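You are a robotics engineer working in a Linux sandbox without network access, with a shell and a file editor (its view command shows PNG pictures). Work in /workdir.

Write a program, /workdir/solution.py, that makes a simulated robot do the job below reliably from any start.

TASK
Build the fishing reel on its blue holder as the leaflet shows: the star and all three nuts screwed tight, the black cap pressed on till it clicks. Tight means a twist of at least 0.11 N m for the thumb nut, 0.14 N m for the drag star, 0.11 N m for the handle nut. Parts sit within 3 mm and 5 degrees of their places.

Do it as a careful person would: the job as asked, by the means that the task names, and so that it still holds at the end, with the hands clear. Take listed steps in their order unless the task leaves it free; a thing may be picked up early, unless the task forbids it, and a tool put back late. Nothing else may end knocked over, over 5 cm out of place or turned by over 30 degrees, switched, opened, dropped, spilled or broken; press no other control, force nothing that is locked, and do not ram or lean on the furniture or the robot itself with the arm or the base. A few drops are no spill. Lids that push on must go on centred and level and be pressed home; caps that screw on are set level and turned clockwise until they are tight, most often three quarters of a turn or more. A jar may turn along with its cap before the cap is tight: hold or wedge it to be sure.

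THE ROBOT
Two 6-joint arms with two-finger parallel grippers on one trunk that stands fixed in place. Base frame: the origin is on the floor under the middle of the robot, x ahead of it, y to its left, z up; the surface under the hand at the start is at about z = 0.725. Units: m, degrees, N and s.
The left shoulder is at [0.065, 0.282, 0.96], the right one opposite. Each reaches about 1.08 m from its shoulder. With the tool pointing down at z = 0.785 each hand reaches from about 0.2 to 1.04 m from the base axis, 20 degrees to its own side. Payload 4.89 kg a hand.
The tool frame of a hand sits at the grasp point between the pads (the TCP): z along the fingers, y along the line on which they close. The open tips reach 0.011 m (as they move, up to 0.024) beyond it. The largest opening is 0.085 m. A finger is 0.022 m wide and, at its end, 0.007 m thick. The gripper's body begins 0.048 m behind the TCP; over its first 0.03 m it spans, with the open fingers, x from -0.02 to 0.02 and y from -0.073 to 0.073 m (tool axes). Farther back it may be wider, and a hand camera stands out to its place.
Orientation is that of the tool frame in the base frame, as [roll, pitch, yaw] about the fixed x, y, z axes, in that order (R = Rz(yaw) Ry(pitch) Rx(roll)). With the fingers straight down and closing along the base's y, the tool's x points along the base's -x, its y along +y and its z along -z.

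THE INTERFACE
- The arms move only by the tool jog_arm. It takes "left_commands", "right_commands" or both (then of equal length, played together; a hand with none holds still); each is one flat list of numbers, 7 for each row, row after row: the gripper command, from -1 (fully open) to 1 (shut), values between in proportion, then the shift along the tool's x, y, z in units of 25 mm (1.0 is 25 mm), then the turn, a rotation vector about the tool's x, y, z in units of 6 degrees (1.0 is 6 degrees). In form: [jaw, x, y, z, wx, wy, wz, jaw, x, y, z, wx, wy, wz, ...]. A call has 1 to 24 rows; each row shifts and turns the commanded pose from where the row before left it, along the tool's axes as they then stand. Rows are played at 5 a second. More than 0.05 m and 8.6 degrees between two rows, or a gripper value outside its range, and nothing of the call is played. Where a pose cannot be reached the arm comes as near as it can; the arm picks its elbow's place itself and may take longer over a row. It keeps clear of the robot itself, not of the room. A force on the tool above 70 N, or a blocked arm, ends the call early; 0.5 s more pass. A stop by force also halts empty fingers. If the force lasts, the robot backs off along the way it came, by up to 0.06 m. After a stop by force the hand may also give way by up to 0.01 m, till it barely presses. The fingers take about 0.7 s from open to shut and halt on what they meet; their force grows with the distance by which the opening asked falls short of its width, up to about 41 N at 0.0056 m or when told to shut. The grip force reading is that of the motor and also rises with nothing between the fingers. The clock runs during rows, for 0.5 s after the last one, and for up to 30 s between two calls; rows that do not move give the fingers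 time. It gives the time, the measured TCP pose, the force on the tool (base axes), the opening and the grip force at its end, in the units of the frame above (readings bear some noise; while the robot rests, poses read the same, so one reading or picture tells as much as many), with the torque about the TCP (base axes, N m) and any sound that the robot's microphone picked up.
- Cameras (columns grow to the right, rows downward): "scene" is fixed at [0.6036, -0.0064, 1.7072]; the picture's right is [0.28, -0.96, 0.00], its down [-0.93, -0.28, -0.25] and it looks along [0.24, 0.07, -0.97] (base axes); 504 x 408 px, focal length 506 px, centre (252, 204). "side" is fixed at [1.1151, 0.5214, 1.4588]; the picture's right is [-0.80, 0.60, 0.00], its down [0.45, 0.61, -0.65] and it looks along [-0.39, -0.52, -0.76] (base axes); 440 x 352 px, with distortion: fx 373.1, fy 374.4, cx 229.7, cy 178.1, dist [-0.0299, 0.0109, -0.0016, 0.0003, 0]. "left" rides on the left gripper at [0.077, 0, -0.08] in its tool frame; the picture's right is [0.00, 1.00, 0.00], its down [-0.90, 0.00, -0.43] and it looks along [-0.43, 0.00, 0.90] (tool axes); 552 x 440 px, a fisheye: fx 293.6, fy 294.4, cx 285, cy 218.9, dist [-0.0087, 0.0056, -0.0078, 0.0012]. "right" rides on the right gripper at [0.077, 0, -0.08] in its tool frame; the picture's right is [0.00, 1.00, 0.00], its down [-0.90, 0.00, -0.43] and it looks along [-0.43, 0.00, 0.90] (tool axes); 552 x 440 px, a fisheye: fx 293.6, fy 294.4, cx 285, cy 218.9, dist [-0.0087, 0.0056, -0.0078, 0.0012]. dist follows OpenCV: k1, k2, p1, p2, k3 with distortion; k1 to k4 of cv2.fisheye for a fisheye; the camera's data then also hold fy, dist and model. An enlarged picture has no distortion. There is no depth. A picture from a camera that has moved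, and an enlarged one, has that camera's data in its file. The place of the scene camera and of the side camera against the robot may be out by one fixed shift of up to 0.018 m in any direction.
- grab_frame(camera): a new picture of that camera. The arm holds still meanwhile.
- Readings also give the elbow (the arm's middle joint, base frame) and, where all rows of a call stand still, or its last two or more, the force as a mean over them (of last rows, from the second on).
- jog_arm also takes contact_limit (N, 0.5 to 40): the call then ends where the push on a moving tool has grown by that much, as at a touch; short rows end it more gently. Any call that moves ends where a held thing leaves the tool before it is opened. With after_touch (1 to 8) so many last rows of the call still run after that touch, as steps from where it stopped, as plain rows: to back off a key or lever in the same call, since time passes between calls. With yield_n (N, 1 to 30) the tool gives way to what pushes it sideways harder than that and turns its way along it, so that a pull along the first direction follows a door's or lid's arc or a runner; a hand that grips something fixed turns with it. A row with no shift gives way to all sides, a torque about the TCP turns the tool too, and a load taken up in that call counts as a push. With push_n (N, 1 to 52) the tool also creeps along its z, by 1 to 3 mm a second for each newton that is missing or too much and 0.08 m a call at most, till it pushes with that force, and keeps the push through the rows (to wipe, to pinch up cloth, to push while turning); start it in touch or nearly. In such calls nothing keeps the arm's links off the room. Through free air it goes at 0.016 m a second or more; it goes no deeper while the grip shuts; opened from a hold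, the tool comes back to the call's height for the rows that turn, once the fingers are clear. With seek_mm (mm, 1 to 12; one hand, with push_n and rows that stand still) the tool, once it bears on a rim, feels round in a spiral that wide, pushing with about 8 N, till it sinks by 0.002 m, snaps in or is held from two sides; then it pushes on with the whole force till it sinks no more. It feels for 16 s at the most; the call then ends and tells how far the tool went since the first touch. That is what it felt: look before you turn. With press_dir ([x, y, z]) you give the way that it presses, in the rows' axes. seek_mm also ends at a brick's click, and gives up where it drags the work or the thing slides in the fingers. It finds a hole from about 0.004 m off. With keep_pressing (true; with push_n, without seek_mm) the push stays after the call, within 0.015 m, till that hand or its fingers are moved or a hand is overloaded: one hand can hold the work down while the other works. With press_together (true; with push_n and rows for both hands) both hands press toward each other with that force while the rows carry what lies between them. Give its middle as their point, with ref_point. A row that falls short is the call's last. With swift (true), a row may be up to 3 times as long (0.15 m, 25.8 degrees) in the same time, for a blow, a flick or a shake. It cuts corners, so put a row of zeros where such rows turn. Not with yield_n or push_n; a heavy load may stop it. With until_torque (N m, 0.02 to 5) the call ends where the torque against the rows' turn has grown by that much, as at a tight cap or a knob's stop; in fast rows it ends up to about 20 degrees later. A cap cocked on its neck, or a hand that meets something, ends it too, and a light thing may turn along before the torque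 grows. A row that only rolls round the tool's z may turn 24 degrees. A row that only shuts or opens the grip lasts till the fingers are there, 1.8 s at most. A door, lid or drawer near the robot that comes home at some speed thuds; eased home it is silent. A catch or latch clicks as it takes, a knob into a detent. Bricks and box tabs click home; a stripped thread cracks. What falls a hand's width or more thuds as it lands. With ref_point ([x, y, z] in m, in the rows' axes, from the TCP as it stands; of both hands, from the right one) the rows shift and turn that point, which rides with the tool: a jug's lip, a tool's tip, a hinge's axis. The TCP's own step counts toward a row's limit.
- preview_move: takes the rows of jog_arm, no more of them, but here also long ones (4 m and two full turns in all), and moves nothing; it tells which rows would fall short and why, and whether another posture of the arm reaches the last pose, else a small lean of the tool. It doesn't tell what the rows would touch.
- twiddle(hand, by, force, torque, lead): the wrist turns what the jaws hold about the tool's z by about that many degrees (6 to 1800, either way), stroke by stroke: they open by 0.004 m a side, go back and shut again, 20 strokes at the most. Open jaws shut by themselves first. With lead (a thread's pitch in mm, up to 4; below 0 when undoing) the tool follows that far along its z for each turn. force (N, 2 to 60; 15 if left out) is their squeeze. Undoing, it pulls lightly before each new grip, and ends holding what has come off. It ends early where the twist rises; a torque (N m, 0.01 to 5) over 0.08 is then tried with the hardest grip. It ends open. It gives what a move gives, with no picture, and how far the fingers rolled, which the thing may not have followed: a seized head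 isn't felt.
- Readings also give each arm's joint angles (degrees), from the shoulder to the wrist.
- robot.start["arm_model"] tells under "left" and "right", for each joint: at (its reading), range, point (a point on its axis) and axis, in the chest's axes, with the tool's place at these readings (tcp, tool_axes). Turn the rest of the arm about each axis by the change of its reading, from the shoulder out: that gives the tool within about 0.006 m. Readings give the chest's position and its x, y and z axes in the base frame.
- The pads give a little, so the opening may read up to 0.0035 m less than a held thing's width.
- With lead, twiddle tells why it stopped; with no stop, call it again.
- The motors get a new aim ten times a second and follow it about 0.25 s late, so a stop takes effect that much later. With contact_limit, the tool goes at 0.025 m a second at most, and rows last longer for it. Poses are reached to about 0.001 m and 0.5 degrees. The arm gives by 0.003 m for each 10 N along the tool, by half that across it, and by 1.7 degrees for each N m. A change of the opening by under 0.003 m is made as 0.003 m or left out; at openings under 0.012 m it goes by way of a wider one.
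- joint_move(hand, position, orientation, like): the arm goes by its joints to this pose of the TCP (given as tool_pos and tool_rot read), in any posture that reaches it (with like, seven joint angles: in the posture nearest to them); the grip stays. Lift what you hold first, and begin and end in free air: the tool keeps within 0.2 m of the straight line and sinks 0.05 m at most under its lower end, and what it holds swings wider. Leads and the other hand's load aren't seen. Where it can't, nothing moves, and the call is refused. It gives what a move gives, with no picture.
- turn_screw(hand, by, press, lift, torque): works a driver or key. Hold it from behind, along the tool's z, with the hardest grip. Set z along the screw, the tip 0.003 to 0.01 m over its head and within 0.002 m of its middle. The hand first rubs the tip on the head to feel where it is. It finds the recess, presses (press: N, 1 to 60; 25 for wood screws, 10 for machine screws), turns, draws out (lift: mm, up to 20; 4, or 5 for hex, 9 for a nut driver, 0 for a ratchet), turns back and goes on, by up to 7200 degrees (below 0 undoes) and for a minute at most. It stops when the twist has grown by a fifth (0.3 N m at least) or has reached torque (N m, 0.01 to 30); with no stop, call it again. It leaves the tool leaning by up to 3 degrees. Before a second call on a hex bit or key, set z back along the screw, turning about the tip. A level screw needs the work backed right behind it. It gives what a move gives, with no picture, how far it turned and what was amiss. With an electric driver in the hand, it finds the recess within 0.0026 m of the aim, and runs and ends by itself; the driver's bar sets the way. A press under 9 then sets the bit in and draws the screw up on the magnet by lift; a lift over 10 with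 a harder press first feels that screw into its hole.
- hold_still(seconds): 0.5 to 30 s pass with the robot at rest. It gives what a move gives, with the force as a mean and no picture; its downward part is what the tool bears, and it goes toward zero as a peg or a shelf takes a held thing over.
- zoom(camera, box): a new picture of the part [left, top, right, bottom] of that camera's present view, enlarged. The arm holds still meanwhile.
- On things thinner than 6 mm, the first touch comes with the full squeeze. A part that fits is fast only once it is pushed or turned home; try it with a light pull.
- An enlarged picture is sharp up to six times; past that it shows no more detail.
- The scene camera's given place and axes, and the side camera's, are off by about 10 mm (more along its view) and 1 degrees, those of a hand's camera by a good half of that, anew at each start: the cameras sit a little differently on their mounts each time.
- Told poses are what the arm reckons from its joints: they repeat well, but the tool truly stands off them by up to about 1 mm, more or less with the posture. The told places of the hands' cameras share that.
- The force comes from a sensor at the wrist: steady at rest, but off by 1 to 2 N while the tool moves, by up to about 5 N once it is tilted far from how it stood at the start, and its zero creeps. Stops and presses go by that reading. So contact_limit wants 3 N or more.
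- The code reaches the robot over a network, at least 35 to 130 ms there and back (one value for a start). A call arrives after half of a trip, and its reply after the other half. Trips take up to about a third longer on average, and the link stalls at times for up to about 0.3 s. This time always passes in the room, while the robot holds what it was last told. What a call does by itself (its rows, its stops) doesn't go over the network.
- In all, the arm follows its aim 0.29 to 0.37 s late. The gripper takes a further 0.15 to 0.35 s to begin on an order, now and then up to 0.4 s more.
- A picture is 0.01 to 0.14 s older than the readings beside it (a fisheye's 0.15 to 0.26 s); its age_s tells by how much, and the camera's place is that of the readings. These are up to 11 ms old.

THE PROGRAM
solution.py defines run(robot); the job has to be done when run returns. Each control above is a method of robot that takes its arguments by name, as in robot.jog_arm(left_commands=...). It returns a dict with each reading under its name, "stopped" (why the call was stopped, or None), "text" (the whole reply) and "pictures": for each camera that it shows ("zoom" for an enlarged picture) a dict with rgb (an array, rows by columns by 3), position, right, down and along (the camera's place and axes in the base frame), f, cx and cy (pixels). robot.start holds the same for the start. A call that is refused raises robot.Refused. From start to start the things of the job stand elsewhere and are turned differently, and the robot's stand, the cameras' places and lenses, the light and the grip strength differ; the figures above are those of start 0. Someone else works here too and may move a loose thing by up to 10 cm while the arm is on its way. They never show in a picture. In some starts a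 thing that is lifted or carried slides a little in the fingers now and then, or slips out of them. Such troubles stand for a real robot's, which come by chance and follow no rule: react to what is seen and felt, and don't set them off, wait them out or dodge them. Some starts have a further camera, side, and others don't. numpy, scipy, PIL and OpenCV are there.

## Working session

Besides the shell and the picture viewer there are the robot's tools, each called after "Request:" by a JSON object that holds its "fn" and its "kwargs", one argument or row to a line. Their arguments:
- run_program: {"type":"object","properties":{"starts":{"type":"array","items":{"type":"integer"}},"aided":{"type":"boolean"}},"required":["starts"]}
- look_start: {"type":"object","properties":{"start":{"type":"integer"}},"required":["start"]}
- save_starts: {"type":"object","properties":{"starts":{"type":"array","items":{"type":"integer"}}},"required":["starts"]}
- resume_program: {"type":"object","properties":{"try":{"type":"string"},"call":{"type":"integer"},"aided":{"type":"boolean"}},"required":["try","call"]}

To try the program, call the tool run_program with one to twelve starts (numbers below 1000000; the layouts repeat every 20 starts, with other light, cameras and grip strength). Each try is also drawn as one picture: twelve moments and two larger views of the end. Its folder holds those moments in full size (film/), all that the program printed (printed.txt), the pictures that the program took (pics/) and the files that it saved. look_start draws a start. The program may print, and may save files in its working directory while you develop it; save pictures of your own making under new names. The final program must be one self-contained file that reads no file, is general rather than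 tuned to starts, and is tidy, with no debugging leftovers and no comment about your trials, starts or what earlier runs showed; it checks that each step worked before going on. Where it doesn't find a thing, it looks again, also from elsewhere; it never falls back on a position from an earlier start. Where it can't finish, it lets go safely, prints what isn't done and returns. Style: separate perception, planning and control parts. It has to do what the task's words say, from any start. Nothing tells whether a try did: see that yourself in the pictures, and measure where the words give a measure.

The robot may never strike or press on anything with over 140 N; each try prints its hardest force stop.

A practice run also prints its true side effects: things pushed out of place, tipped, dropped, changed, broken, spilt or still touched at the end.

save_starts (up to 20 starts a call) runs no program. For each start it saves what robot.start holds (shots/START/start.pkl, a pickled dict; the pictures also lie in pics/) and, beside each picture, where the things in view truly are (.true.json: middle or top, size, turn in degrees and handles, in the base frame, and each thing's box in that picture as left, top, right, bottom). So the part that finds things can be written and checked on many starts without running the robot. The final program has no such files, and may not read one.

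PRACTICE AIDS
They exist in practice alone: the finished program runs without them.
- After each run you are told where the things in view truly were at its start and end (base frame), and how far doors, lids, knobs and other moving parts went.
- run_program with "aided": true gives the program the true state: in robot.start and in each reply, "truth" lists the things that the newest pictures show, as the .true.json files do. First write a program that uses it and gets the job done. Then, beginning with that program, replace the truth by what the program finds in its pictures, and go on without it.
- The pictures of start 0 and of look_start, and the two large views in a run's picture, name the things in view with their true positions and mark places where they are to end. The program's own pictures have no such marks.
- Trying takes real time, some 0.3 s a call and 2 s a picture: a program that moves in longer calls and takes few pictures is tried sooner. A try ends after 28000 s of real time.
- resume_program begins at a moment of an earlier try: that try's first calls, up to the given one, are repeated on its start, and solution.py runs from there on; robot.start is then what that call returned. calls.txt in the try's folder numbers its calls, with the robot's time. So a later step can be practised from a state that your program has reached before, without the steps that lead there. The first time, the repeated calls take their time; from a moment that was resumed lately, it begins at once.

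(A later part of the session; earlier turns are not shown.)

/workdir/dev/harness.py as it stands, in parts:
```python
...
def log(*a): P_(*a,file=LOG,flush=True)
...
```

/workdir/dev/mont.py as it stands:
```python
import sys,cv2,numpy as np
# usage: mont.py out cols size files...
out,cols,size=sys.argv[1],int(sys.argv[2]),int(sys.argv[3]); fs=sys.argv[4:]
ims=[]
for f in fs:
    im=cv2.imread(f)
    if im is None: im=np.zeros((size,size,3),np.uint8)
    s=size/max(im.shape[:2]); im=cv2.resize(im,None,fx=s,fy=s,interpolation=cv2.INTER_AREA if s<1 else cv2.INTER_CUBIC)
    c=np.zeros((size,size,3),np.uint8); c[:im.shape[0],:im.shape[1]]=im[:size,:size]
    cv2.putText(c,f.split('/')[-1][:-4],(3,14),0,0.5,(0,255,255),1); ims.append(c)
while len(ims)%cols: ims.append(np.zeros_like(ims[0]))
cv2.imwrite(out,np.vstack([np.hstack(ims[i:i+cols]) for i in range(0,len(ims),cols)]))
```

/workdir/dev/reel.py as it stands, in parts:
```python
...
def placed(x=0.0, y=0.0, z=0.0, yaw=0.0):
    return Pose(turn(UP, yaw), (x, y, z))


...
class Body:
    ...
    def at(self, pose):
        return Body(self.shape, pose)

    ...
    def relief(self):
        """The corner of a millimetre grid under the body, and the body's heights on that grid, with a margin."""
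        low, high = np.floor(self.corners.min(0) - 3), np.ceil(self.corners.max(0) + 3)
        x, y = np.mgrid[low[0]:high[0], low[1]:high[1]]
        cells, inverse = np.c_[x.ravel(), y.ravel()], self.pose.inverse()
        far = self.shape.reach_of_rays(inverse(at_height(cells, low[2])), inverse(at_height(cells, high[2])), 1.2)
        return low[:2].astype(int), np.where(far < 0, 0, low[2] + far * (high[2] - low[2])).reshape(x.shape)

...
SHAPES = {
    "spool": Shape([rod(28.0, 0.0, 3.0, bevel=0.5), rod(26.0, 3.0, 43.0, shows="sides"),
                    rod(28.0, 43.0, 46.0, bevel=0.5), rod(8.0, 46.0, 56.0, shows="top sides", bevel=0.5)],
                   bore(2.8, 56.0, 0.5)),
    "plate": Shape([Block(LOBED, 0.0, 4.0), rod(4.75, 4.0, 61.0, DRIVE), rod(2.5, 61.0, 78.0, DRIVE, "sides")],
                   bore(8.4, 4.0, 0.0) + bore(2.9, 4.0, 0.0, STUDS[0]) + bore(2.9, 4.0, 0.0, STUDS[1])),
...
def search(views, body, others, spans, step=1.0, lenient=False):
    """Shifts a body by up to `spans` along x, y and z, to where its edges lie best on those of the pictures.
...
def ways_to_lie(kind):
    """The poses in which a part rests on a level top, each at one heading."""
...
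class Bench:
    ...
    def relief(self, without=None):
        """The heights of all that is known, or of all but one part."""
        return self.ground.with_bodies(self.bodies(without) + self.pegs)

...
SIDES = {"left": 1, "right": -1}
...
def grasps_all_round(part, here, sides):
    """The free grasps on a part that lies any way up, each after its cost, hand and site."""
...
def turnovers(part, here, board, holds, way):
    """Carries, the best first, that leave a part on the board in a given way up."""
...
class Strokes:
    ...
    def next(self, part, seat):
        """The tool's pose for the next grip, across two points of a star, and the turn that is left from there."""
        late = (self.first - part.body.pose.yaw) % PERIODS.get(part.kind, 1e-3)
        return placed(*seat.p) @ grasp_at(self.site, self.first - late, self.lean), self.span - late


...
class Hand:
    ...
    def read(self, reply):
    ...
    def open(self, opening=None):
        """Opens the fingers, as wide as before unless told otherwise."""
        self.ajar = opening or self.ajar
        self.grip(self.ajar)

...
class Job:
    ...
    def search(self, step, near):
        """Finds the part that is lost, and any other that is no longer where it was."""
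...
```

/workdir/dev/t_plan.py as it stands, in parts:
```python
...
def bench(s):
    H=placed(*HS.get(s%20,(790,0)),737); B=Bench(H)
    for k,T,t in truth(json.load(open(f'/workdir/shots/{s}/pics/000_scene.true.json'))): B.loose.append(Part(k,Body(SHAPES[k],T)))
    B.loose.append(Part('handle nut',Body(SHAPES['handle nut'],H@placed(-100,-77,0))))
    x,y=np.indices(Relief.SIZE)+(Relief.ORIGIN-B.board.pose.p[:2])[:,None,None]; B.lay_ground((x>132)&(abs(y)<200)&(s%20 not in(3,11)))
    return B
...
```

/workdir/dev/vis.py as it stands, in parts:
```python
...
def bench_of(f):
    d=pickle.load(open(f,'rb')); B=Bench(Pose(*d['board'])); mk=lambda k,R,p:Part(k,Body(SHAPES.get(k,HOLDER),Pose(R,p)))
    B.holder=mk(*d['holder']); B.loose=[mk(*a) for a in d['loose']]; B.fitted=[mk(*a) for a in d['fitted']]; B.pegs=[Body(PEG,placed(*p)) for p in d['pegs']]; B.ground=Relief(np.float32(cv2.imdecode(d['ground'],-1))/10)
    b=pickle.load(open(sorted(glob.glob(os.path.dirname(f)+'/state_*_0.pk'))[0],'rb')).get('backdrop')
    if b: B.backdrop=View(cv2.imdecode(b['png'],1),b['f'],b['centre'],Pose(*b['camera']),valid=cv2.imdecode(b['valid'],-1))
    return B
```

Request:
{"fn": "run_program", "kwargs": {
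  "starts": [6,9,13,22]
}}

```text
start 6: the program ran to its end; ended at 375 s after 298 calls; force stops 0; side effects: none; picture: runs/027_start6/film.png
truly, at the start (base frame, m): braid spool middle [0.855, 0.125, 0.765], turned -90.0 degrees; drive plate middle [0.85, 0.241, 0.786], turned -90.0 degrees; pinion middle [0.759, 0.087, 0.744], turned -176.0 degrees; ratchet wheel middle [0.76, 0.18, 0.745], turned -90.0 degrees; main gear middle [0.76, 0.255, 0.747], turned -90.0 degrees; carbon washer middle [0.68, 0.27, 0.746], turned -90.0 degrees; steel washer middle [0.68, 0.146, 0.746], turned -90.0 degrees; carbon washer middle [0.68, 0.208, 0.746], turned -90.0 degrees; steel washer middle [0.68, 0.084, 0.746], turned -90.0 degrees; spacer sleeve middle [0.695, -0.015, 0.747], turned 31.0 degrees; side cover middle [0.838, -0.152, 0.757], turned 88.0 degrees; crank handle middle [0.871, -0.288, 0.751], turned 61.0 degrees; thumb nut middle [0.723, 0.113, 0.743], turned -168.0 degrees; thumb nut middle [0.698, -0.115, 0.743], turned -65.0 degrees; spool cap middle [0.769, -0.301, 0.744], turned -88.0 degrees; drag star middle [0.76, -0.205, 0.746], turned -90.0 degrees
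truly, at the end (base frame, m): braid spool middle [0.855, 0.125, 0.765], turned -90.0 degrees; drive plate middle [0.85, 0.241, 0.786], turned -90.0 degrees; pinion middle [0.759, 0.087, 0.744], turned -176.0 degrees; ratchet wheel middle [0.76, 0.18, 0.745], turned -90.0 degrees; main gear middle [0.76, 0.255, 0.747], turned -90.0 degrees; carbon washer middle [0.68, 0.27, 0.746], turned -90.0 degrees; steel washer middle [0.68, 0.146, 0.746], turned -90.0 degrees; carbon washer middle [0.723, 0.229, 0.738], turned -80.0 degrees; steel washer middle [0.68, 0.084, 0.746], turned -90.0 degrees; spacer sleeve middle [0.695, -0.015, 0.747], turned 31.0 degrees; side cover middle [0.838, -0.152, 0.757], turned 88.0 degrees; crank handle middle [0.871, -0.288, 0.751], turned 61.0 degrees; thumb nut middle [0.723, 0.113, 0.743], turned -168.0 degrees; thumb nut middle [0.698, -0.115, 0.743], turned -65.0 degrees; spool cap middle [0.769, -0.301, 0.744], turned -88.0 degrees; drag star middle [0.76, -0.205, 0.746], turned -90.0 degrees

start 9: the program ran to its end; ended at 382 s after 300 calls; force stops 0; side effects: none; picture: runs/027_start9/film.png
truly, at the start (base frame, m): braid spool middle [0.836, 0.134, 0.765], turned -14.0 degrees; drive plate middle [0.85, 0.241, 0.786], turned -90.0 degrees; pinion middle [0.713, 0.033, 0.744], turned 138.0 degrees; ratchet wheel middle [0.76, 0.18, 0.745], turned -90.0 degrees; main gear middle [0.76, 0.255, 0.747], turned -90.0 degrees; carbon washer middle [0.68, 0.27, 0.746], turned -90.0 degrees; steel washer middle [0.68, 0.146, 0.746], turned -90.0 degrees; carbon washer middle [0.68, 0.208, 0.746], turned -90.0 degrees; steel washer middle [0.68, 0.084, 0.746], turned -90.0 degrees; spacer sleeve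 middle [0.776, 0.128, 0.747], turned 96.0 degrees; side cover middle [0.848, -0.131, 0.757], turned -90.0 degrees; crank handle middle [0.771, -0.265, 0.751], turned -11.0 degrees; thumb nut middle [0.669, -0.015, 0.743], turned 83.0 degrees; thumb nut middle [0.885, -0.059, 0.743], turned -178.0 degrees; spool cap middle [0.895, -0.308, 0.744], turned 154.0 degrees; drag star middle [0.76, -0.205, 0.746], turned -90.0 degrees
truly, at the end (base frame, m): braid spool middle [0.836, 0.134, 0.765], turned -14.0 degrees; drive plate middle [0.85, 0.241, 0.786], turned -90.0 degrees; pinion middle [0.713, 0.033, 0.744], turned 138.0 degrees; ratchet wheel middle [0.76, 0.18, 0.745], turned -90.0 degrees; main gear middle [0.76, 0.255, 0.747], turned -90.0 degrees; carbon washer middle [0.68, 0.27, 0.746], turned -90.0 degrees; steel washer middle [0.68, 0.146, 0.746], turned -90.0 degrees; carbon washer middle [0.722, 0.212, 0.738], turned -87.0 degrees; steel washer middle [0.68, 0.084, 0.746], turned -90.0 degrees; spacer sleeve middle [0.776, 0.128, 0.747], turned 96.0 degrees; side cover middle [0.848, -0.132, 0.757], turned -90.0 degrees; crank handle middle [0.771, -0.265, 0.751], turned -11.0 degrees; thumb nut middle [0.669, -0.015, 0.743], turned 83.0 degrees; thumb nut middle [0.885, -0.059, 0.743], turned -178.0 degrees; spool cap middle [0.895, -0.308, 0.744], turned 154.0 degrees; drag star middle [0.76, -0.205, 0.746], turned -90.0 degrees

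start 13: the program ran to its end; ended at 402 s after 299 calls; force stops 0; side effects: none; picture: runs/027_start13/film.png
truly, at the start (base frame, m): braid spool middle [0.835, 0.073, 0.765], turned -124.0 degrees; drive plate middle [0.85, 0.191, 0.786], turned -90.0 degrees; pinion middle [0.884, -0.133, 0.744], turned -21.0 degrees; ratchet wheel middle [0.76, 0.13, 0.745], turned -90.0 degrees; main gear middle [0.76, 0.205, 0.747], turned -90.0 degrees; carbon washer middle [0.68, 0.22, 0.746], turned -90.0 degrees; steel washer middle [0.68, 0.096, 0.746], turned -90.0 degrees; carbon washer middle [0.68, 0.158, 0.746], turned -90.0 degrees; steel washer middle [0.68, 0.034, 0.746], turned -90.0 degrees; spacer sleeve middle [0.687, -0.165, 0.747], turned -124.0 degrees; side cover middle [0.751, -0.359, 0.757], turned -11.0 degrees; crank handle middle [0.905, -0.347, 0.751], turned -160.0 degrees; thumb nut middle [0.713, -0.007, 0.743], turned 93.0 degrees; thumb nut middle [0.687, -0.097, 0.743], turned -107.0 degrees; spool cap middle [0.818, -0.178, 0.744], turned 146.0 degrees; drag star middle [0.76, -0.255, 0.746], turned -90.0 degrees
truly, at the end (base frame, m): braid spool middle [0.835, 0.073, 0.765], turned -124.0 degrees; drive plate middle [0.85, 0.192, 0.786], turned -90.0 degrees; pinion middle [0.884, -0.133, 0.744], turned -21.0 degrees; ratchet wheel middle [0.76, 0.13, 0.745], turned -90.0 degrees; main gear middle [0.76, 0.205, 0.747], turned -90.0 degrees; carbon washer middle [0.68, 0.22, 0.746], turned -90.0 degrees; steel washer middle [0.68, 0.096, 0.746], turned -90.0 degrees; carbon washer middle [0.68, 0.158, 0.746], turned -90.0 degrees; steel washer middle [0.75, -0.16, 0.738], turned -109.0 degrees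; spacer sleeve middle [0.687, -0.165, 0.747], turned -124.0 degrees; side cover middle [0.752, -0.359, 0.757], turned -11.0 degrees; crank handle middle [0.905, -0.347, 0.751], turned -160.0 degrees; thumb nut middle [0.713, -0.007, 0.743], turned 93.0 degrees; thumb nut middle [0.687, -0.097, 0.743], turned -107.0 degrees; spool cap middle [0.818, -0.178, 0.744], turned 146.0 degrees; drag star middle [0.76, -0.255, 0.746], turned -90.0 degrees

start 22: the program ran to its end; ended at 384 s after 302 calls; force stops 0; side effects: none; picture: runs/027_start22/film.png
truly, at the start (base frame, m): braid spool middle [0.816, 0.099, 0.765], turned 20.0 degrees; drive plate middle [0.85, 0.242, 0.786], turned -90.0 degrees; pinion middle [0.723, 0.136, 0.744], turned 10.0 degrees; ratchet wheel middle [0.76, 0.18, 0.745], turned -90.0 degrees; main gear middle [0.76, 0.255, 0.747], turned -90.0 degrees; carbon washer middle [0.68, 0.27, 0.746], turned -90.0 degrees; steel washer middle [0.68, 0.146, 0.746], turned -90.0 degrees; carbon washer middle [0.68, 0.208, 0.746], turned -90.0 degrees; steel washer middle [0.68, 0.084, 0.746], turned -90.0 degrees; spacer sleeve middle [0.721, 0.096, 0.747], turned -154.0 degrees; side cover middle [0.848, -0.145, 0.757], turned 105.0 degrees; crank handle middle [0.852, -0.307, 0.751], turned 149.0 degrees; thumb nut middle [0.871, -0.04, 0.743], turned -137.0 degrees; thumb nut middle [0.713, 0.037, 0.743], turned 1.0 degrees; spool cap middle [0.739, -0.104, 0.744], turned 48.0 degrees; drag star middle [0.76, -0.205, 0.746], turned -90.0 degrees
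truly, at the end (base frame, m): braid spool middle [0.816, 0.099, 0.765], turned 20.0 degrees; drive plate middle [0.85, 0.242, 0.786], turned -90.0 degrees; pinion middle [0.723, 0.136, 0.744], turned 10.0 degrees; ratchet wheel middle [0.76, 0.18, 0.745], turned -90.0 degrees; main gear middle [0.76, 0.255, 0.747], turned -90.0 degrees; carbon washer middle [0.68, 0.27, 0.746], turned -90.0 degrees; steel washer middle [0.68, 0.146, 0.746], turned -90.0 degrees; carbon washer middle [0.68, 0.208, 0.746], turned -90.0 degrees; steel washer middle [0.69, -0.202, 0.738], turned -111.0 degrees; spacer sleeve middle [0.721, 0.096, 0.747], turned -154.0 degrees; side cover middle [0.848, -0.145, 0.757], turned 105.0 degrees; crank handle middle [0.852, -0.307, 0.751], turned 149.0 degrees; thumb nut middle [0.871, -0.04, 0.743], turned -137.0 degrees; thumb nut middle [0.713, 0.037, 0.743], turned 1.0 degrees; spool cap middle [0.739, -0.104, 0.744], turned 48.0 degrees; drag star middle [0.76, -0.205, 0.746], turned -90.0 degrees
```

```bash
cd /workdir; for s in 6 9 13 22; do echo "== $s"; grep -v '^ *$' runs/027_start$s/printed.txt | cut -c1-260; done
```

```text
== 6
[71 t100 124s] set_down carbon washer left lean 0>0 tilt 0>0 at [720. 220. 737.]
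ca a36 F-1.2 lean0 s0.84 touch -0.7/4.7 set 2.2/0.0 | ask0 w0.0 g25 z2.8 F2.9 | up w0.0 g28 seen 0.77 z1.8 t0
ca a36 F-0.6 lean15 s0.83 touch -0.9/4.6 set 1.4/-0.1 | ask28.5 w28.7 g0 z1.4 F0.0 | up w28.7 g0 seen 0.83 z0.2 t0
ca a36 F1 lean15 s0.83 touch -0.6/5.7 set 0.0/1.7 | ask28.5 w29.3 g1 z0.7 F2.6 | up w28.7 g0 seen 0.82 z0.3 t0
ca a36 F1 lean0 s0.83 touch -0.7/4.7 set 0.1/0.6 | ask31 w31.3 g0 z0.5 F0.7 | ask28 w28.1 g0 z2.4 F5.0 | ask25 w24.9 g0 z2.9 F1.5 STOP | ask0 w0.0 g27 z3.0 F-1.0 | up w0.0 g27 seen 0.81 z-0.8 t0
ca a36 F12 lean0 s0.81 touch -0.7/5.1 set -0.1/11.7 | ask28.5 w28.4 g1 z0.5 F11.4 | up w28.1 g0 seen 0.75 z0.5 t0
ca a36 F-1.2 lean0 s0.83 touch -0.6/4.9 set 1.6/-0.3 | ask28.5 w28.1 g0 z1.7 F0.5 | up w28.1 g0 seen 0.80 z0.3 t0
ca a36 F4 lean0 s0.81 touch -0.6/4.0 set 0.0/2.0 | ask28.5 w27.5 g5 z2.0 F6.2 | up w29.3 g0 seen 0.79 z0.2 t0
ca a36 F-0.6 lean0 s0.79 touch -0.8/4.4 set 1.0/-0.3 | ask0 w0.0 g24 z2.9 F4.2 | up w0.0 g24 seen 0.31 z12.6 t0
ca a36 F-0.6 lean0 s0.81 touch -0.7/4.0 set 1.0/-0.7 | ask28.5 w28.7 g0 z1.0 F-0.8 | up w28.7 g0 seen 0.80 z0.4 t0
ca a36 F1 lean0 s0.81 touch -0.9/4.2 set 0.1/0.0 | ask28.5 w29.3 g0 z1.0 F1.5 | up w28.7 g0 seen 0.80 z0.2 t0
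== 9
[71 t101 110s] set_down carbon washer left lean 0>0 tilt 0>0 at [720. 220. 737.]
ca a36 F1 lean0 s0.80 touch -0.5/4.4 set 0.0/0.6 | ask28.5 w28.3 g0 z1.8 F4.2 | up w28.3 g0 seen 0.76 z0.4 t0
ca a36 F-0.6 lean0 s0.82 touch -0.9/4.0 set 1.1/-0.2 | ask28.5 w28.3 g0 z2.0 F2.6 | up w28.3 g0 seen 0.74 z0.7 t0
ca a36 F-0.6 lean0 s0.81 touch -0.8/5.1 set 0.9/-0.1 | ask0 w0.0 g31 z3.0 F4.9 | up w0.0 g33 seen 0.74 z1.5 t0
ca a36 F4 lean0 s0.75 touch -0.7/4.5 set 0.0/2.7 | ask28.5 w28.9 g0 z2.2 F8.1 | up w28.9 g0 seen 0.78 z0.2 t0
ca a36 F-1.2 lean0 s0.78 touch -0.7/4.9 set 2.0/-0.2 | ask28.5 w28.9 g0 z2.0 F0.0 | up w28.9 g0 seen 0.78 z0.6 t0
ca a36 F12 lean0 s0.80 touch -0.6/4.2 set 0.0/11.1 | ask28.5 w26.8 g3 z1.9 F15.9 | up w28.3 g0 seen 0.74 z0.2 t0
ca a36 F1 lean0 s0.80 touch -0.8/3.3 set 0.0/-0.9 | ask31 w30.8 g0 z0.5 F1.0 | ask28 w27.9 g0 z2.4 F3.6 | ask25 w26.0 g0 z2.5 F4.7 | ask0 w0.0 g31 z2.9 F5.2 | up w0.0 g32 seen 0.33 z13.6 t0
ca a36 F1 lean15 s0.69 touch -0.6/4.2 set 0.0/0.6 | ask28.5 w29.3 g0 z0.6 F1.6 | up w28.9 g0 seen 0.79 z0.2 t0
ca a36 F-0.6 lean15 s0.78 touch -0.9/4.2 set 1.4/0.2 | ask28.5 w28.9 g0 z1.4 F-0.1 | up w28.9 g0 seen 0.80 z0.2 t0
ca a36 F-1.2 lean0 s0.80 touch -0.9/4.6 set 2.2/0.2 | ask0 w0.0 g31 z3.1 F1.4 | up w0.0 g33 seen 0.66 z2.7 t0
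== 13
[70 t103 106s] set_down steel washer right lean 0>0 tilt 0>0 at [ 750. -170.  737.]
st a36 F1 lean0 s0.84 touch -0.5/4.1 set 0.0/0.0 | ask28.5 w28.4 g1 z1.8 F3.8 | up w28.4 g0 seen 0.85 z0.3 t0
st a36 F-0.6 lean0 s0.85 touch -0.5/3.7 set 0.9/-0.7 | ask28.5 w28.4 g1 z1.9 F1.8 | up w28.4 g0 seen 0.86 z0.6 t0
st a36 F-0.6 lean0 s0.84 touch -0.8/4.4 set 1.1/-0.3 | ask0 w0.0 g27 z3.1 F4.2 | up w0.0 g30 seen 0.89 z1.0 t0
st a36 F4 lean0 s0.86 touch -0.7/4.2 set 0.0/4.0 | ask28.5 w28.9 g0 z1.7 F6.5 | up w28.9 g0 seen 0.86 z0.2 t0
st a36 F-1.2 lean0 s0.85 touch -0.4/4.6 set 1.5/0.1 | ask28.5 w28.9 g0 z1.6 F0.7 | up w28.9 g0 seen 0.85 z0.3 t0
st a36 F12 lean0 s0.85 touch -0.3/3.8 set 0.0/9.6 | ask28.5 w27.3 g3 z2.2 F14.3 | up w29.7 g0 seen 0.87 z-0.2 t1
st a36 F1 lean0 s0.85 touch -0.7/4.4 set 0.1/0.3 | ask31 w30.8 g0 z0.5 F0.9 | ask28 w24.8 g1 z3.2 F4.0 | ask25 w24.0 g0 z3.2 F6.1 | ask0 w4.1 g2 z3.6 F6.7 | up w0.0 g30 seen 0.87 z0.6 t1
st a36 F1 lean15 s0.81 touch -0.3/4.2 set 0.0/0.4 | ask28.5 w28.9 g0 z0.4 F2.0 | up w28.9 g0 seen 0.86 z0.3 t0
st a36 F-0.6 lean15 s0.83 touch -0.4/4.2 set 0.8/-0.1 | ask28.5 w28.9 g0 z0.9 F-0.2 | up w28.9 g0 seen 0.86 z0.2 t0
st a36 F-1.2 lean0 s0.85 touch -0.4/3.9 set 1.8/-0.7 | ask0 w0.0 g27 z2.9 F1.9 | up w0.0 g29 seen 0.85 z0.9 t0
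== 22
[74 t100 116s] set_down steel washer right lean 0>0 tilt 0>0 at [ 690. -200.  737.]
st a36 F-1.2 lean0 s0.85 touch -0.6/4.9 set 1.6/0.2 | ask0 w0.0 g19 z2.9 F3.2 | up w0.0 g24 seen 0.90 z1.1 t0
st a36 F-0.6 lean15 s0.84 touch -0.5/3.9 set 1.0/-0.6 | ask28.5 w28.8 g0 z1.0 F-0.5 | up w28.8 g0 seen 0.88 z0.2 t0
st a36 F1 lean15 s0.83 touch -0.3/3.6 set 0.0/-0.2 | ask28.5 w29.1 g1 z0.3 F0.9 | up w29.1 g0 seen 0.89 z0.4 t0
st a36 F1 lean0 s0.85 touch -0.5/4.5 set 0.1/0.6 | ask31 w31.2 g0 z0.6 F1.4 | ask28 w28.4 g1 z1.9 F3.6 | ask25 w24.8 g0 z2.4 F5.6 | ask0 w0.0 g19 z2.7 F7.5 | up w0.0 g18 seen 0.87 z1.0 t0
st a36 F12 lean0 s0.85 touch -0.3/4.5 set 0.0/10.7 | ask28.5 w27.2 g2 z2.0 F15.9 | up w29.1 g0 seen 0.88 z0.6 t0
st a36 F-1.2 lean0 s0.85 touch -0.7/4.7 set 1.3/0.1 | ask28.5 w28.8 g0 z1.8 F1.3 | up w28.8 g0 seen 0.85 z0.5 t1
st a36 F4 lean0 s0.85 touch -0.5/5.5 set 0.0/3.4 | ask28.5 w29.6 g1 z1.8 F6.6 | up w28.8 g0 seen 0.87 z0.2 t1
st a36 F-0.6 lean0 s0.86 touch -0.7/4.4 set 1.2/0.2 | ask0 w0.0 g19 z3.0 F4.3 | up w0.0 g23 seen 0.91 z-0.5 t1
st a36 F-0.6 lean0 s0.86 touch -0.6/4.8 set 0.9/0.3 | ask28.5 w29.1 g0 z1.9 F2.1 | up w28.8 g0 seen 0.84 z0.5 t1
st a36 F1 lean0 s0.83 touch -0.5/4.7 set 0.1/0.7 | ask28.5 w28.8 g0 z2.0 F5.5 | up w28.8 g0 seen 0.83 z0.3 t1
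```

```bash
cd /workdir
grep -H SLID runs/02[0-5]_*/printed.txt | cut -c6-120 | grep -v "SLID cover"; cd dev; (time timeout 500 python3 t_right.py plate 40 v) 2>&1 | cut -c1-170 | tail -46
```

```text
020_start47/printed.txt:[199 t290 381s] SLID pinion [ 1.14  0.92 11.32] [-3.07  4.53  0.13]
020_start59/printed.txt:[421 t603 730s] SLID steel washer [ 0.09  0.   -1.51] [0.01 0.07 0.01]
022_start86/printed.txt:[340 t475 807s] SLID carbon washer [-0.03  0.04 -5.5 ] [-0.01 -0.03 -0.  ]
022_start92/printed.txt:[403 t586 1092s] SLID steel washer [ 0.75 -0.01 -1.26] [0.67 2.56 0.4 ]
022_start93/printed.txt:[323 t446 835s] SLID steel washer [-0.38 -0.08  1.07] [ 0.26 -4.35  0.34]
022_start96/printed.txt:[247 t347 613s] SLID gear [ 0.95  0.01 -1.28] [ 0.16 -5.87  0.12]
023_start101/printed.txt:[386 t542 933s] SLID steel washer [ 0.61 -0.04 -2.47] [ 0.05 -0.05 -0.01]
023_start101/printed.txt:[544 t767 1544s] SLID thumb nut [ 0.48 -0.09 -2.53] [-0.01 -0.04  0.  ]
023_start115/printed.txt:[360 t519 876s] SLID carbon washer [ 0.02 -0.01  6.53] [0.   0.02 0.  ]
023_start116/printed.txt:[74 t114 167s] SLID spool [ 4.73 -0.2  19.25] [-0.06 -0.17  0.52]
025_start137/printed.txt:[95 t143 245s] SLID spool [ 2.1  -0.03  5.26] [-0.03  0.52  0.01]
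ok  0 L12 plate at [ 30. 123.] t106 foot 35: [l w10 -40>50 t16 c2.0] cpu 2
FAIL 1 L5 plate at [ 35. 111.] t106 foot 29: cpu 1
ok  2 L8 plate at [ 90. 217.] t106 foot -96: [l w10 46>-44 t16 c2.2] cpu 1
ok  3 L10 plate at [ 66. 219.] t109 foot -120: [l w10 18>-64 t32 c4.9] cpu 1
ok  4 L14 plate at [ 58. 101.] t106 foot -19: [l w10 -46>44 t16 c2.2] cpu 1
ok  5 L3 plate at [  4. 144.] t109 foot -78: [l w10 -28>68 t16 c3.3] cpu 2
ok  6 L10 plate at [-119. -131.] t109 foot -4: [l w10 63>-32 t16 c2.6] cpu 2
ok  7 L15 plate at [ -48. -127.] t109 foot 127: [r w10 28>-52 t32 c3.2] cpu 1
ok  8 L3 plate at [ 86. 185.] t109 foot -74: [l w10 -23>58 t32 c4.1] cpu 2
FAIL 9 L1 plate at [ 63. 179.] t130 foot 163: cpu 1
ok  10 L9 plate at [-136. -152.] t106 foot -23: [l w10 -52>38 t16 c1.9] cpu 2
FAIL 11 L16 plate at [87. 60.] t106 foot 129: cpu 0
ok  12 L11 plate at [ 86. 104.] t109 foot 96: [l w10 18>-64 t32 c3.8] cpu 2
ok  13 L18 plate at [-101. -117.] t109 foot 135: [r w10 23>-58 t32 c3.4] cpu 2
FAIL 14 L11 plate at [-111.  107.] t130 foot 33: cpu 1
ok  15 L8 plate at [ -66. -155.] t106 foot -140: [r w10 34>-56 t16 c2.1] cpu 1
ok  16 L9 plate at [ 62. 179.] t106 foot 6: [l w10 -46>44 t16 c1.9] cpu 1
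ok  17 L15 plate at [-141.  -94.] t106 foot 71: [r w10 64>-26 t16 c1.9] cpu 2
ok  18 L10 plate at [ -76. -161.] t110 foot -121: [r w10 28>-52 t32 c3.1] cpu 2
ok  19 L14 plate at [ 65. 141.] t109 foot -46: [l w10 -28>52 t32 c3.8] cpu 1
ok  20 L3 plate at [ 42. 141.] t110 foot 19: [l w10 -28>68 t16 c3.3] cpu 2
ok  21 L9 plate at [-32.  82.] t106 foot -159: [l w10 34>-56 t16 c2.0] cpu 2
ok  22 L4 plate at [ 30. 136.] t106 foot 68: [l w10 34>-56 t16 c2.3] cpu 1
FAIL 23 L19 plate at [ 59. 100.] t130 foot 12: cpu 1
FAIL 24 L2 plate at [ 57. 194.] t130 foot 169: cpu 1
FAIL 25 L4 plate at [-26. -77.] t130 foot -23: cpu 1
ok  26 L6 plate at [58. 56.] t109 foot -5: [l w10 -34>62 t16 c2.9] cpu 2
FAIL 27 L19 plate at [ 87. 119.] t130 foot -137: cpu 1
FAIL 28 L1 plate at [  16. -118.] t106 foot -127: cpu 1
FAIL 29 L19 plate at [-96.  58.] t130 foot 33: cpu 1
ok  30 L5 plate at [-99. -39.] t106 foot 154: [l w10 16>-58 t32 c2.9] cpu 2
FAIL 31 L18 plate at [ 17. 202.] t130 foot -15: cpu 1
ok  32 L11 plate at [ 37. 147.] t110 foot -20: [r w10 63>-32 t16 c2.5] cpu 2
FAIL 33 L7 plate at [-13. 119.] t130 foot 47: cpu 1
ok  34 L1 plate at [ 91. 178.] t106 foot -131: [l w10 16>-58 t32 c3.0] cpu 1
ok  35 L9 plate at [ 56. 168.] t109 foot -8: [l w10 -14>64 t32 c3.2] cpu 2
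ok  36 L5 plate at [ 34. 159.] t110 foot 136: [l w10 18>-64 t32 c3.6] cpu 1
FAIL 37 L15 plate at [-43. -97.] t130 foot -61: cpu 1
FAIL 38 L1 plate at [ 38. 186.] t130 foot -17: cpu 1
ok  39 L9 plate at [ 80. 102.] t106 foot 134: [l w10 10>-64 t32 c4.1] cpu 1
40 26 [ 0 26]

real	0m32.806s
user	1m3.121s
sys	0m0.618s
```

```bash
cd /workdir/dev; python3 - <<'E'
from reel import *
np.set_printoptions(suppress=True,precision=1)
for k in ('plate','crank','cover','star','spool'):
    S=SHAPES[k]; print(k,S.centre)
    for w in ways_to_lie(k): print('  tilt %.0f com %.1f middle %.1f up-in-part'%(w.tilt,w(S.centre)[2],w(S.middle)[2]),w.R[2])
E
ls ../runs/026_start172/o | grep plate | head; python3 mont.py ../tmp/m.png 2 500 ../runs/026_start172/o/017[35]_any_plate.jpg ../runs/026_start172/o/0168_any_plate.jpg ../runs/026_start167/o/0349_any*.jpg
```

```text
plate [-0.  -6.7  7.7]
  tilt 0 com 7.7 middle 39.0 up-in-part [0. 0. 1.]
  tilt 106 com 33.0 middle 26.6 up-in-part [ 0.7  0.7 -0.3]
  tilt 110 com 33.4 middle 24.3 up-in-part [ 0.8  0.4 -0.3]
  tilt 130 com 33.5 middle 11.1 up-in-part [ 0.  -0.8 -0.6]
  tilt 109 com 33.4 middle 24.4 up-in-part [-0.8  0.4 -0.3]
  tilt 106 com 33.0 middle 26.7 up-in-part [-0.7  0.7 -0.3]
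  tilt 130 com 33.5 middle 11.1 up-in-part [ 0.  -0.8 -0.6]
crank [-0.   0.  11.4]
  tilt 0 com 11.4 middle 13.8 up-in-part [0. 0. 1.]
  tilt 90 com 9.0 middle 9.0 up-in-part [ 1. -0.  0.]
  tilt 90 com 9.0 middle 9.0 up-in-part [ 1.  0. -0.]
  tilt 90 com 9.0 middle 9.0 up-in-part [ 1.  0. -0.]
  tilt 180 com 16.2 middle 13.8 up-in-part [ 0. -0. -1.]
cover [-0.  -3.  15.1]
  tilt 0 com 15.1 middle 20.5 up-in-part [0. 0. 1.]
  tilt 90 com 37.8 middle 37.5 up-in-part [ 0.7  0.7 -0. ]
  tilt 90 com 37.8 middle 37.5 up-in-part [-0.7  0.7 -0. ]
  tilt 180 com 25.9 middle 20.5 up-in-part [ 0. -0. -1.]
star [-0.  -0.   4.5]
  tilt 0 com 4.5 middle 4.7 up-in-part [0. 0. 1.]
  tilt 90 com 21.7 middle 21.7 up-in-part [ 0.5  0.9 -0. ]
  tilt 90 com 21.7 middle 21.7 up-in-part [ 0.5  0.9 -0. ]
spool [-0.   0.  23.6]
  tilt 0 com 23.6 middle 28.0 up-in-part [0. 0. 1.]
  tilt 90 com 27.9 middle 27.9 up-in-part [ 0.  1. -0.]
  tilt 180 com 32.4 middle 28.0 up-in-part [ 0. -0. -1.]
0127_plate.jpg
0129_plate.jpg
0137_plate.jpg
0162_plate.jpg
0165_plate.jpg
0168_any_plate.jpg
0170_any_plate.jpg
0173_any_plate.jpg
0175_any_plate.jpg
0201_any_plate.jpg
```

View /workdir/tmp/m.png

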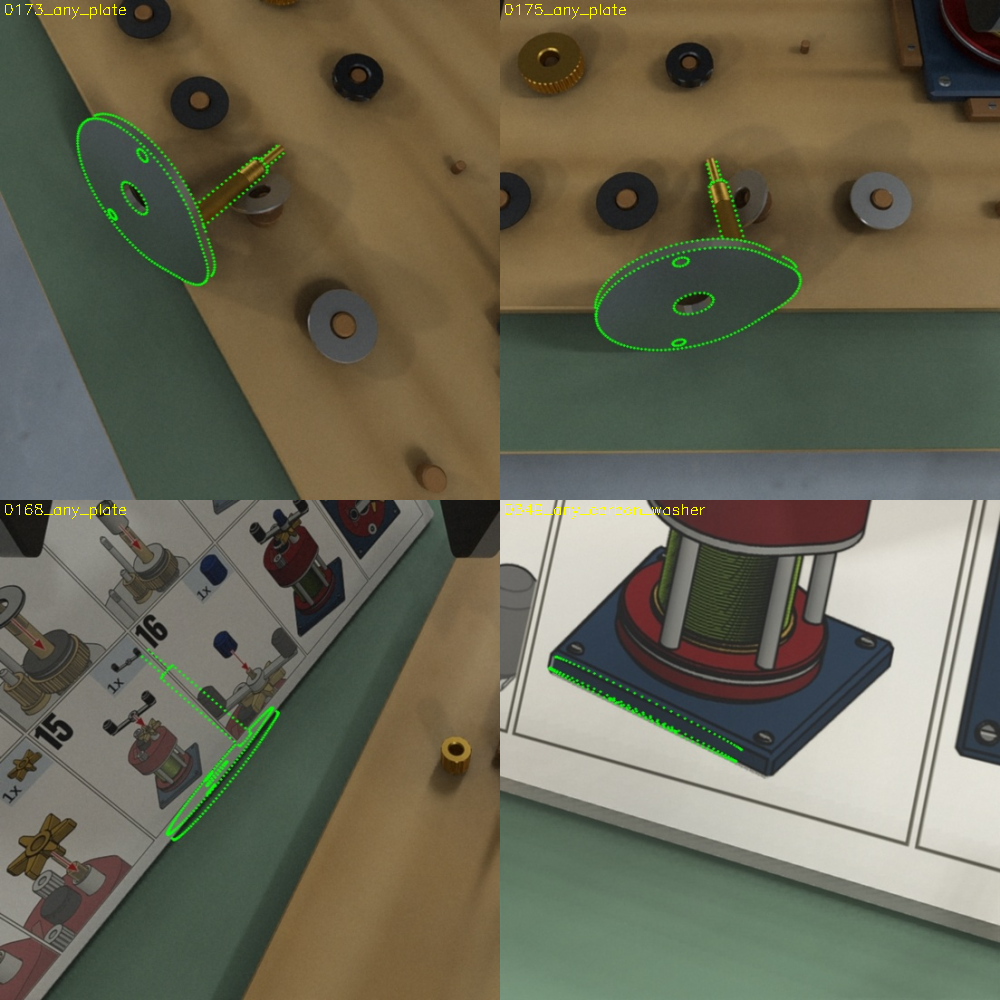

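```bash
cd /workdir/dev; cat t_plan.py | head -30; cat > t_r3.py <<'E'
from t_plan import *
import vis,glob,collections
B=vis.bench_of(sorted(glob.glob('../runs/026_start172/state_*_1.pk'))[1]); p=[q for q in B.loose if q.kind=='plate'][0]
def diag(B,p):
    print(p.body.pose.tilt,p.body.pose.R[2].round(2),p.body.pose.R[:,2].round(2),p.body.middle)
    here=B.relief(p); holds=list(grasps_all_round(p,here,SIDES)); print('holds',collections.Counter((s,site.width,round(site.frame.yaw)) for c,s,site,g in holds))
    for way in (0,1):
        T=list(islice(turnovers(p,here,B.board.pose,holds,way),200)); print(way,len(T),[(round(c.cost,1),c.goal.R[2].round(1).tolist(),round(c.goal.yaw)) for c in T[:60:6]])
diag(B,p)
B=bench(1); p=[q for q in B.loose if q.kind=='plate'][0]; p.body=p.body.at(B.board.pose@placed(-90,-60,0,30)@ways_to_lie('plate')[3]); B.loose=[p]; diag(B,p)
E
python3 t_r3.py; ls ../runs/023_start115/o | grep -E "^03[56]"; python3 mont.py ../tmp/m.png 3 400 ../runs/023_start115/o/035[0-9]_carbon_washer.jpg ../runs/023_start115/o/036[0-9]_carbon_washer.jpg
```

```text
import sys; sys.path.insert(0,'/workdir/dev')
from vis import *
import json
HS={0:(840,50),3:(790,-100),4:(790,100),7:(890,-100),8:(840,-50),11:(790,-50),13:(790,-50),14:(890,50),15:(840,-100),17:(840,-100),16:(890,-50),19:(790,50)}
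def bench(s):
    H=placed(*HS.get(s%20,(790,0)),737); B=Bench(H)
    for k,T,t in truth(json.load(open(f'/workdir/shots/{s}/pics/000_scene.true.json'))): B.loose.append(Part(k,Body(SHAPES[k],T)))
    B.loose.append(Part('handle nut',Body(SHAPES['handle nut'],H@placed(-100,-77,0))))
    x,y=np.indices(Relief.SIZE)+(Relief.ORIGIN-B.board.pose.p[:2])[:,None,None]; B.lay_ground((x>132)&(abs(y)<200)&(s%20 not in(3,11)))
    return B
def d(c): return f'{c.side[0]}{180-c.grasp.tilt:.0f}'+(f' c{c.cost:.1f}' if c.cost>1.5 else '')
def one(s):
    B=bench(s); out=[]; t=time.process_time()
    for p in B.loose:
        if hemmed_in(B,p):
            st=[st for st in LEAFLET if st.kind==p.kind][0]; r=plan_relay(B,p,st)
            out.append(f'EARLY {p.kind} '+(d(r) if r else 'FAIL'))
            if r: p.body=p.body.at(r.goal)
    for st in LEAFLET:
        ps=[p for p in B.loose if p.kind==st.kind]; seat=B.seat(st)
        if ps:
            p=ps[0]; c=plan_fitting(B,p,st); tag=''
            if not c:
                r=plan_relay(B,p,st); tag='RELAY '+(f'{d(r)} {(r.goal.p-B.board.pose.p)[:2].round()} t{r.goal.tilt:.0f} ' if r else 'FAIL ')
                if r: p.body=p.body.at(r.goal); c=plan_fitting(B,p,st)
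            B.loose.remove(p)
            o=f'{st.kind[:3]} {tag}'+(d(c) if c else 'NONE')
        else: p=Part(st.kind,Body(SHAPES[st.kind],seat)); o=st.kind[:5]+' unseen'
        p.body=p.body.at(seat); B.fitted.append(p)
        if st.twist: k=plan_strokes(TURNING_SITES[st.kind],seat,B.relief(p)); o+=f' [{k.side[0]}{k.lean} {k.span:.0f}]'
106.42921912253246 [-0.95  0.14 -0.28] [ 0.93  0.23 -0.28] [663.27 179.13 751.76]
holds Counter()
0 0 []
1 0 []
129.71598386792954 [ 0.03 -0.77 -0.64] [ 0.38 -0.67 -0.64] [714.64 -85.65 748.07]
holds Counter()
0 0 []
1 0 []
0360_carbon_washer.jpg
0362_carbon_washer.jpg
0366_holder.jpg
0369_holder.jpg[ WARN:0@0.008] global loadsave.cpp:275 findDecoder imread_('../runs/023_start115/o/035[0-9]_carbon_washer.jpg'): can't open/read file: check file path/integrity
```

View /workdir/tmp/m.png

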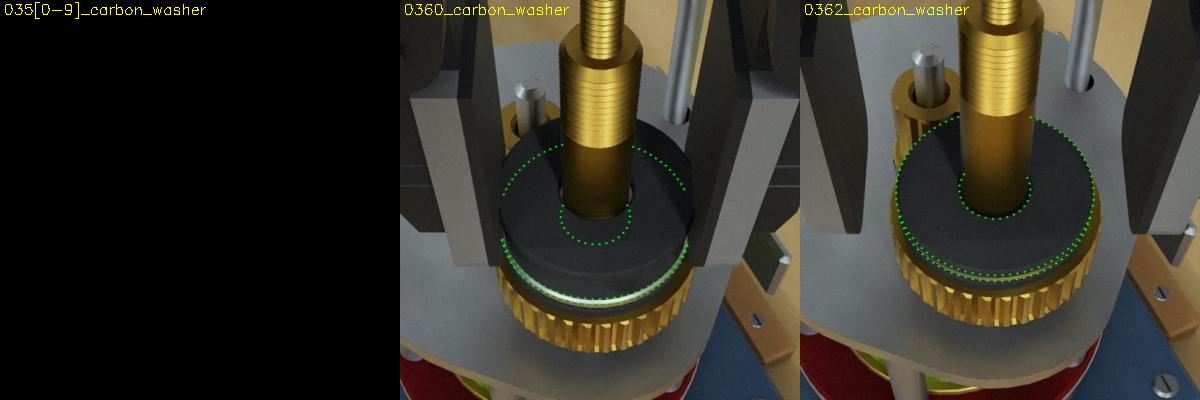

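```bash
cd /workdir; python3 - <<'E'
import glob,re,collections
S=collections.defaultdict(list)
for f in glob.glob('runs/02[2356]_*/log.txt'):
    L=open(f).read().split('\n')
    for i,l in enumerate(L):
        m=re.match(r'## descend (.*) True at',l)
        if m:
            t=next((x for x in L[i+1:i+6] if 'track' in x),None)
            if t: S[m[1]].append(float(re.search(r's=([\d.]+)',t)[1]))
for k,v in S.items(): v=sorted(v); print(k,len(v),v[:6],v[len(v)//2])
E
grep -n "THIN\|least_hold\|\.lead\|lead" src/*.py; cat dev/ed.py
```

```text
spool 39 [0.72, 0.74, 0.75, 0.77, 0.78, 0.78] 0.81
plate 39 [0.12, 0.7, 0.73, 0.73, 0.74, 0.74] 0.78
ratchet 38 [0.7, 0.72, 0.73, 0.73, 0.73, 0.74] 0.8
pinion 38 [0.62, 0.63, 0.67, 0.68, 0.68, 0.68] 0.77
gear 37 [0.73, 0.77, 0.8, 0.8, 0.8, 0.8] 0.85
carbon washer 69 [0.6, 0.6, 0.64, 0.64, 0.65, 0.65] 0.74
steel washer 65 [0.77, 0.79, 0.8, 0.81, 0.81, 0.81] 0.85
sleeve 30 [0.61, 0.63, 0.64, 0.67, 0.68, 0.68] 0.76
cover 30 [0.39, 0.75, 0.77, 0.77, 0.78, 0.78] 0.82
thumb nut 51 [0.67, 0.7, 0.7, 0.73, 0.73, 0.73] 0.81
cap 20 [0.63, 0.65, 0.66, 0.66, 0.68, 0.68] 0.7
star 20 [0.66, 0.69, 0.69, 0.69, 0.7, 0.7] 0.72
crank 19 [0.7, 0.71, 0.71, 0.72, 0.72, 0.73] 0.74
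handle nut 19 [0.82, 0.83, 0.83, 0.83, 0.84, 0.84] 0.85
src/50_plan.py:12:THIN = 3.0
src/50_plan.py:141:def least_hold(site):
src/50_plan.py:144:    return -0.6 if wall < THIN else 4.5
src/50_plan.py:151:    return site.top - site.tips - lost - least_hold(site)
src/50_plan.py:156:    """How a part is to be taken from where it lies to `goal`; the hand comes the last `lead` along the part's axis."""
src/50_plan.py:162:    lead: float = 0.0
src/50_plan.py:257:    return shifts[held > max(least_hold(site), 0.3 * length)].max(initial=-1.0)
src/70_job.py:154:        if body.shape.height < THIN:
src/70_job.py:221:        above = origin @ carry.grasp.raised(carry.lead)
src/70_job.py:223:        flush = part.body.shape.height < THIN and tool(hand.skin())[:, 2].min() > origin.p[2] - 0.5
def sub(f,a,b):
    f='/workdir/src/'+f; s=open(f).read(); assert s.count(a)==1,(f,a[:60],s.count(a)); open(f,'w').write(s.replace(a,b))
def between(f,a,z,b):
    f='/workdir/src/'+f; s=open(f).read(); assert s.count(a)==1,(f,a[:60],s.count(a)); i=s.index(a); j=s.index(z,i+1) if z else len(s); open(f,'w').write(s[:i]+b+s[j:])
```

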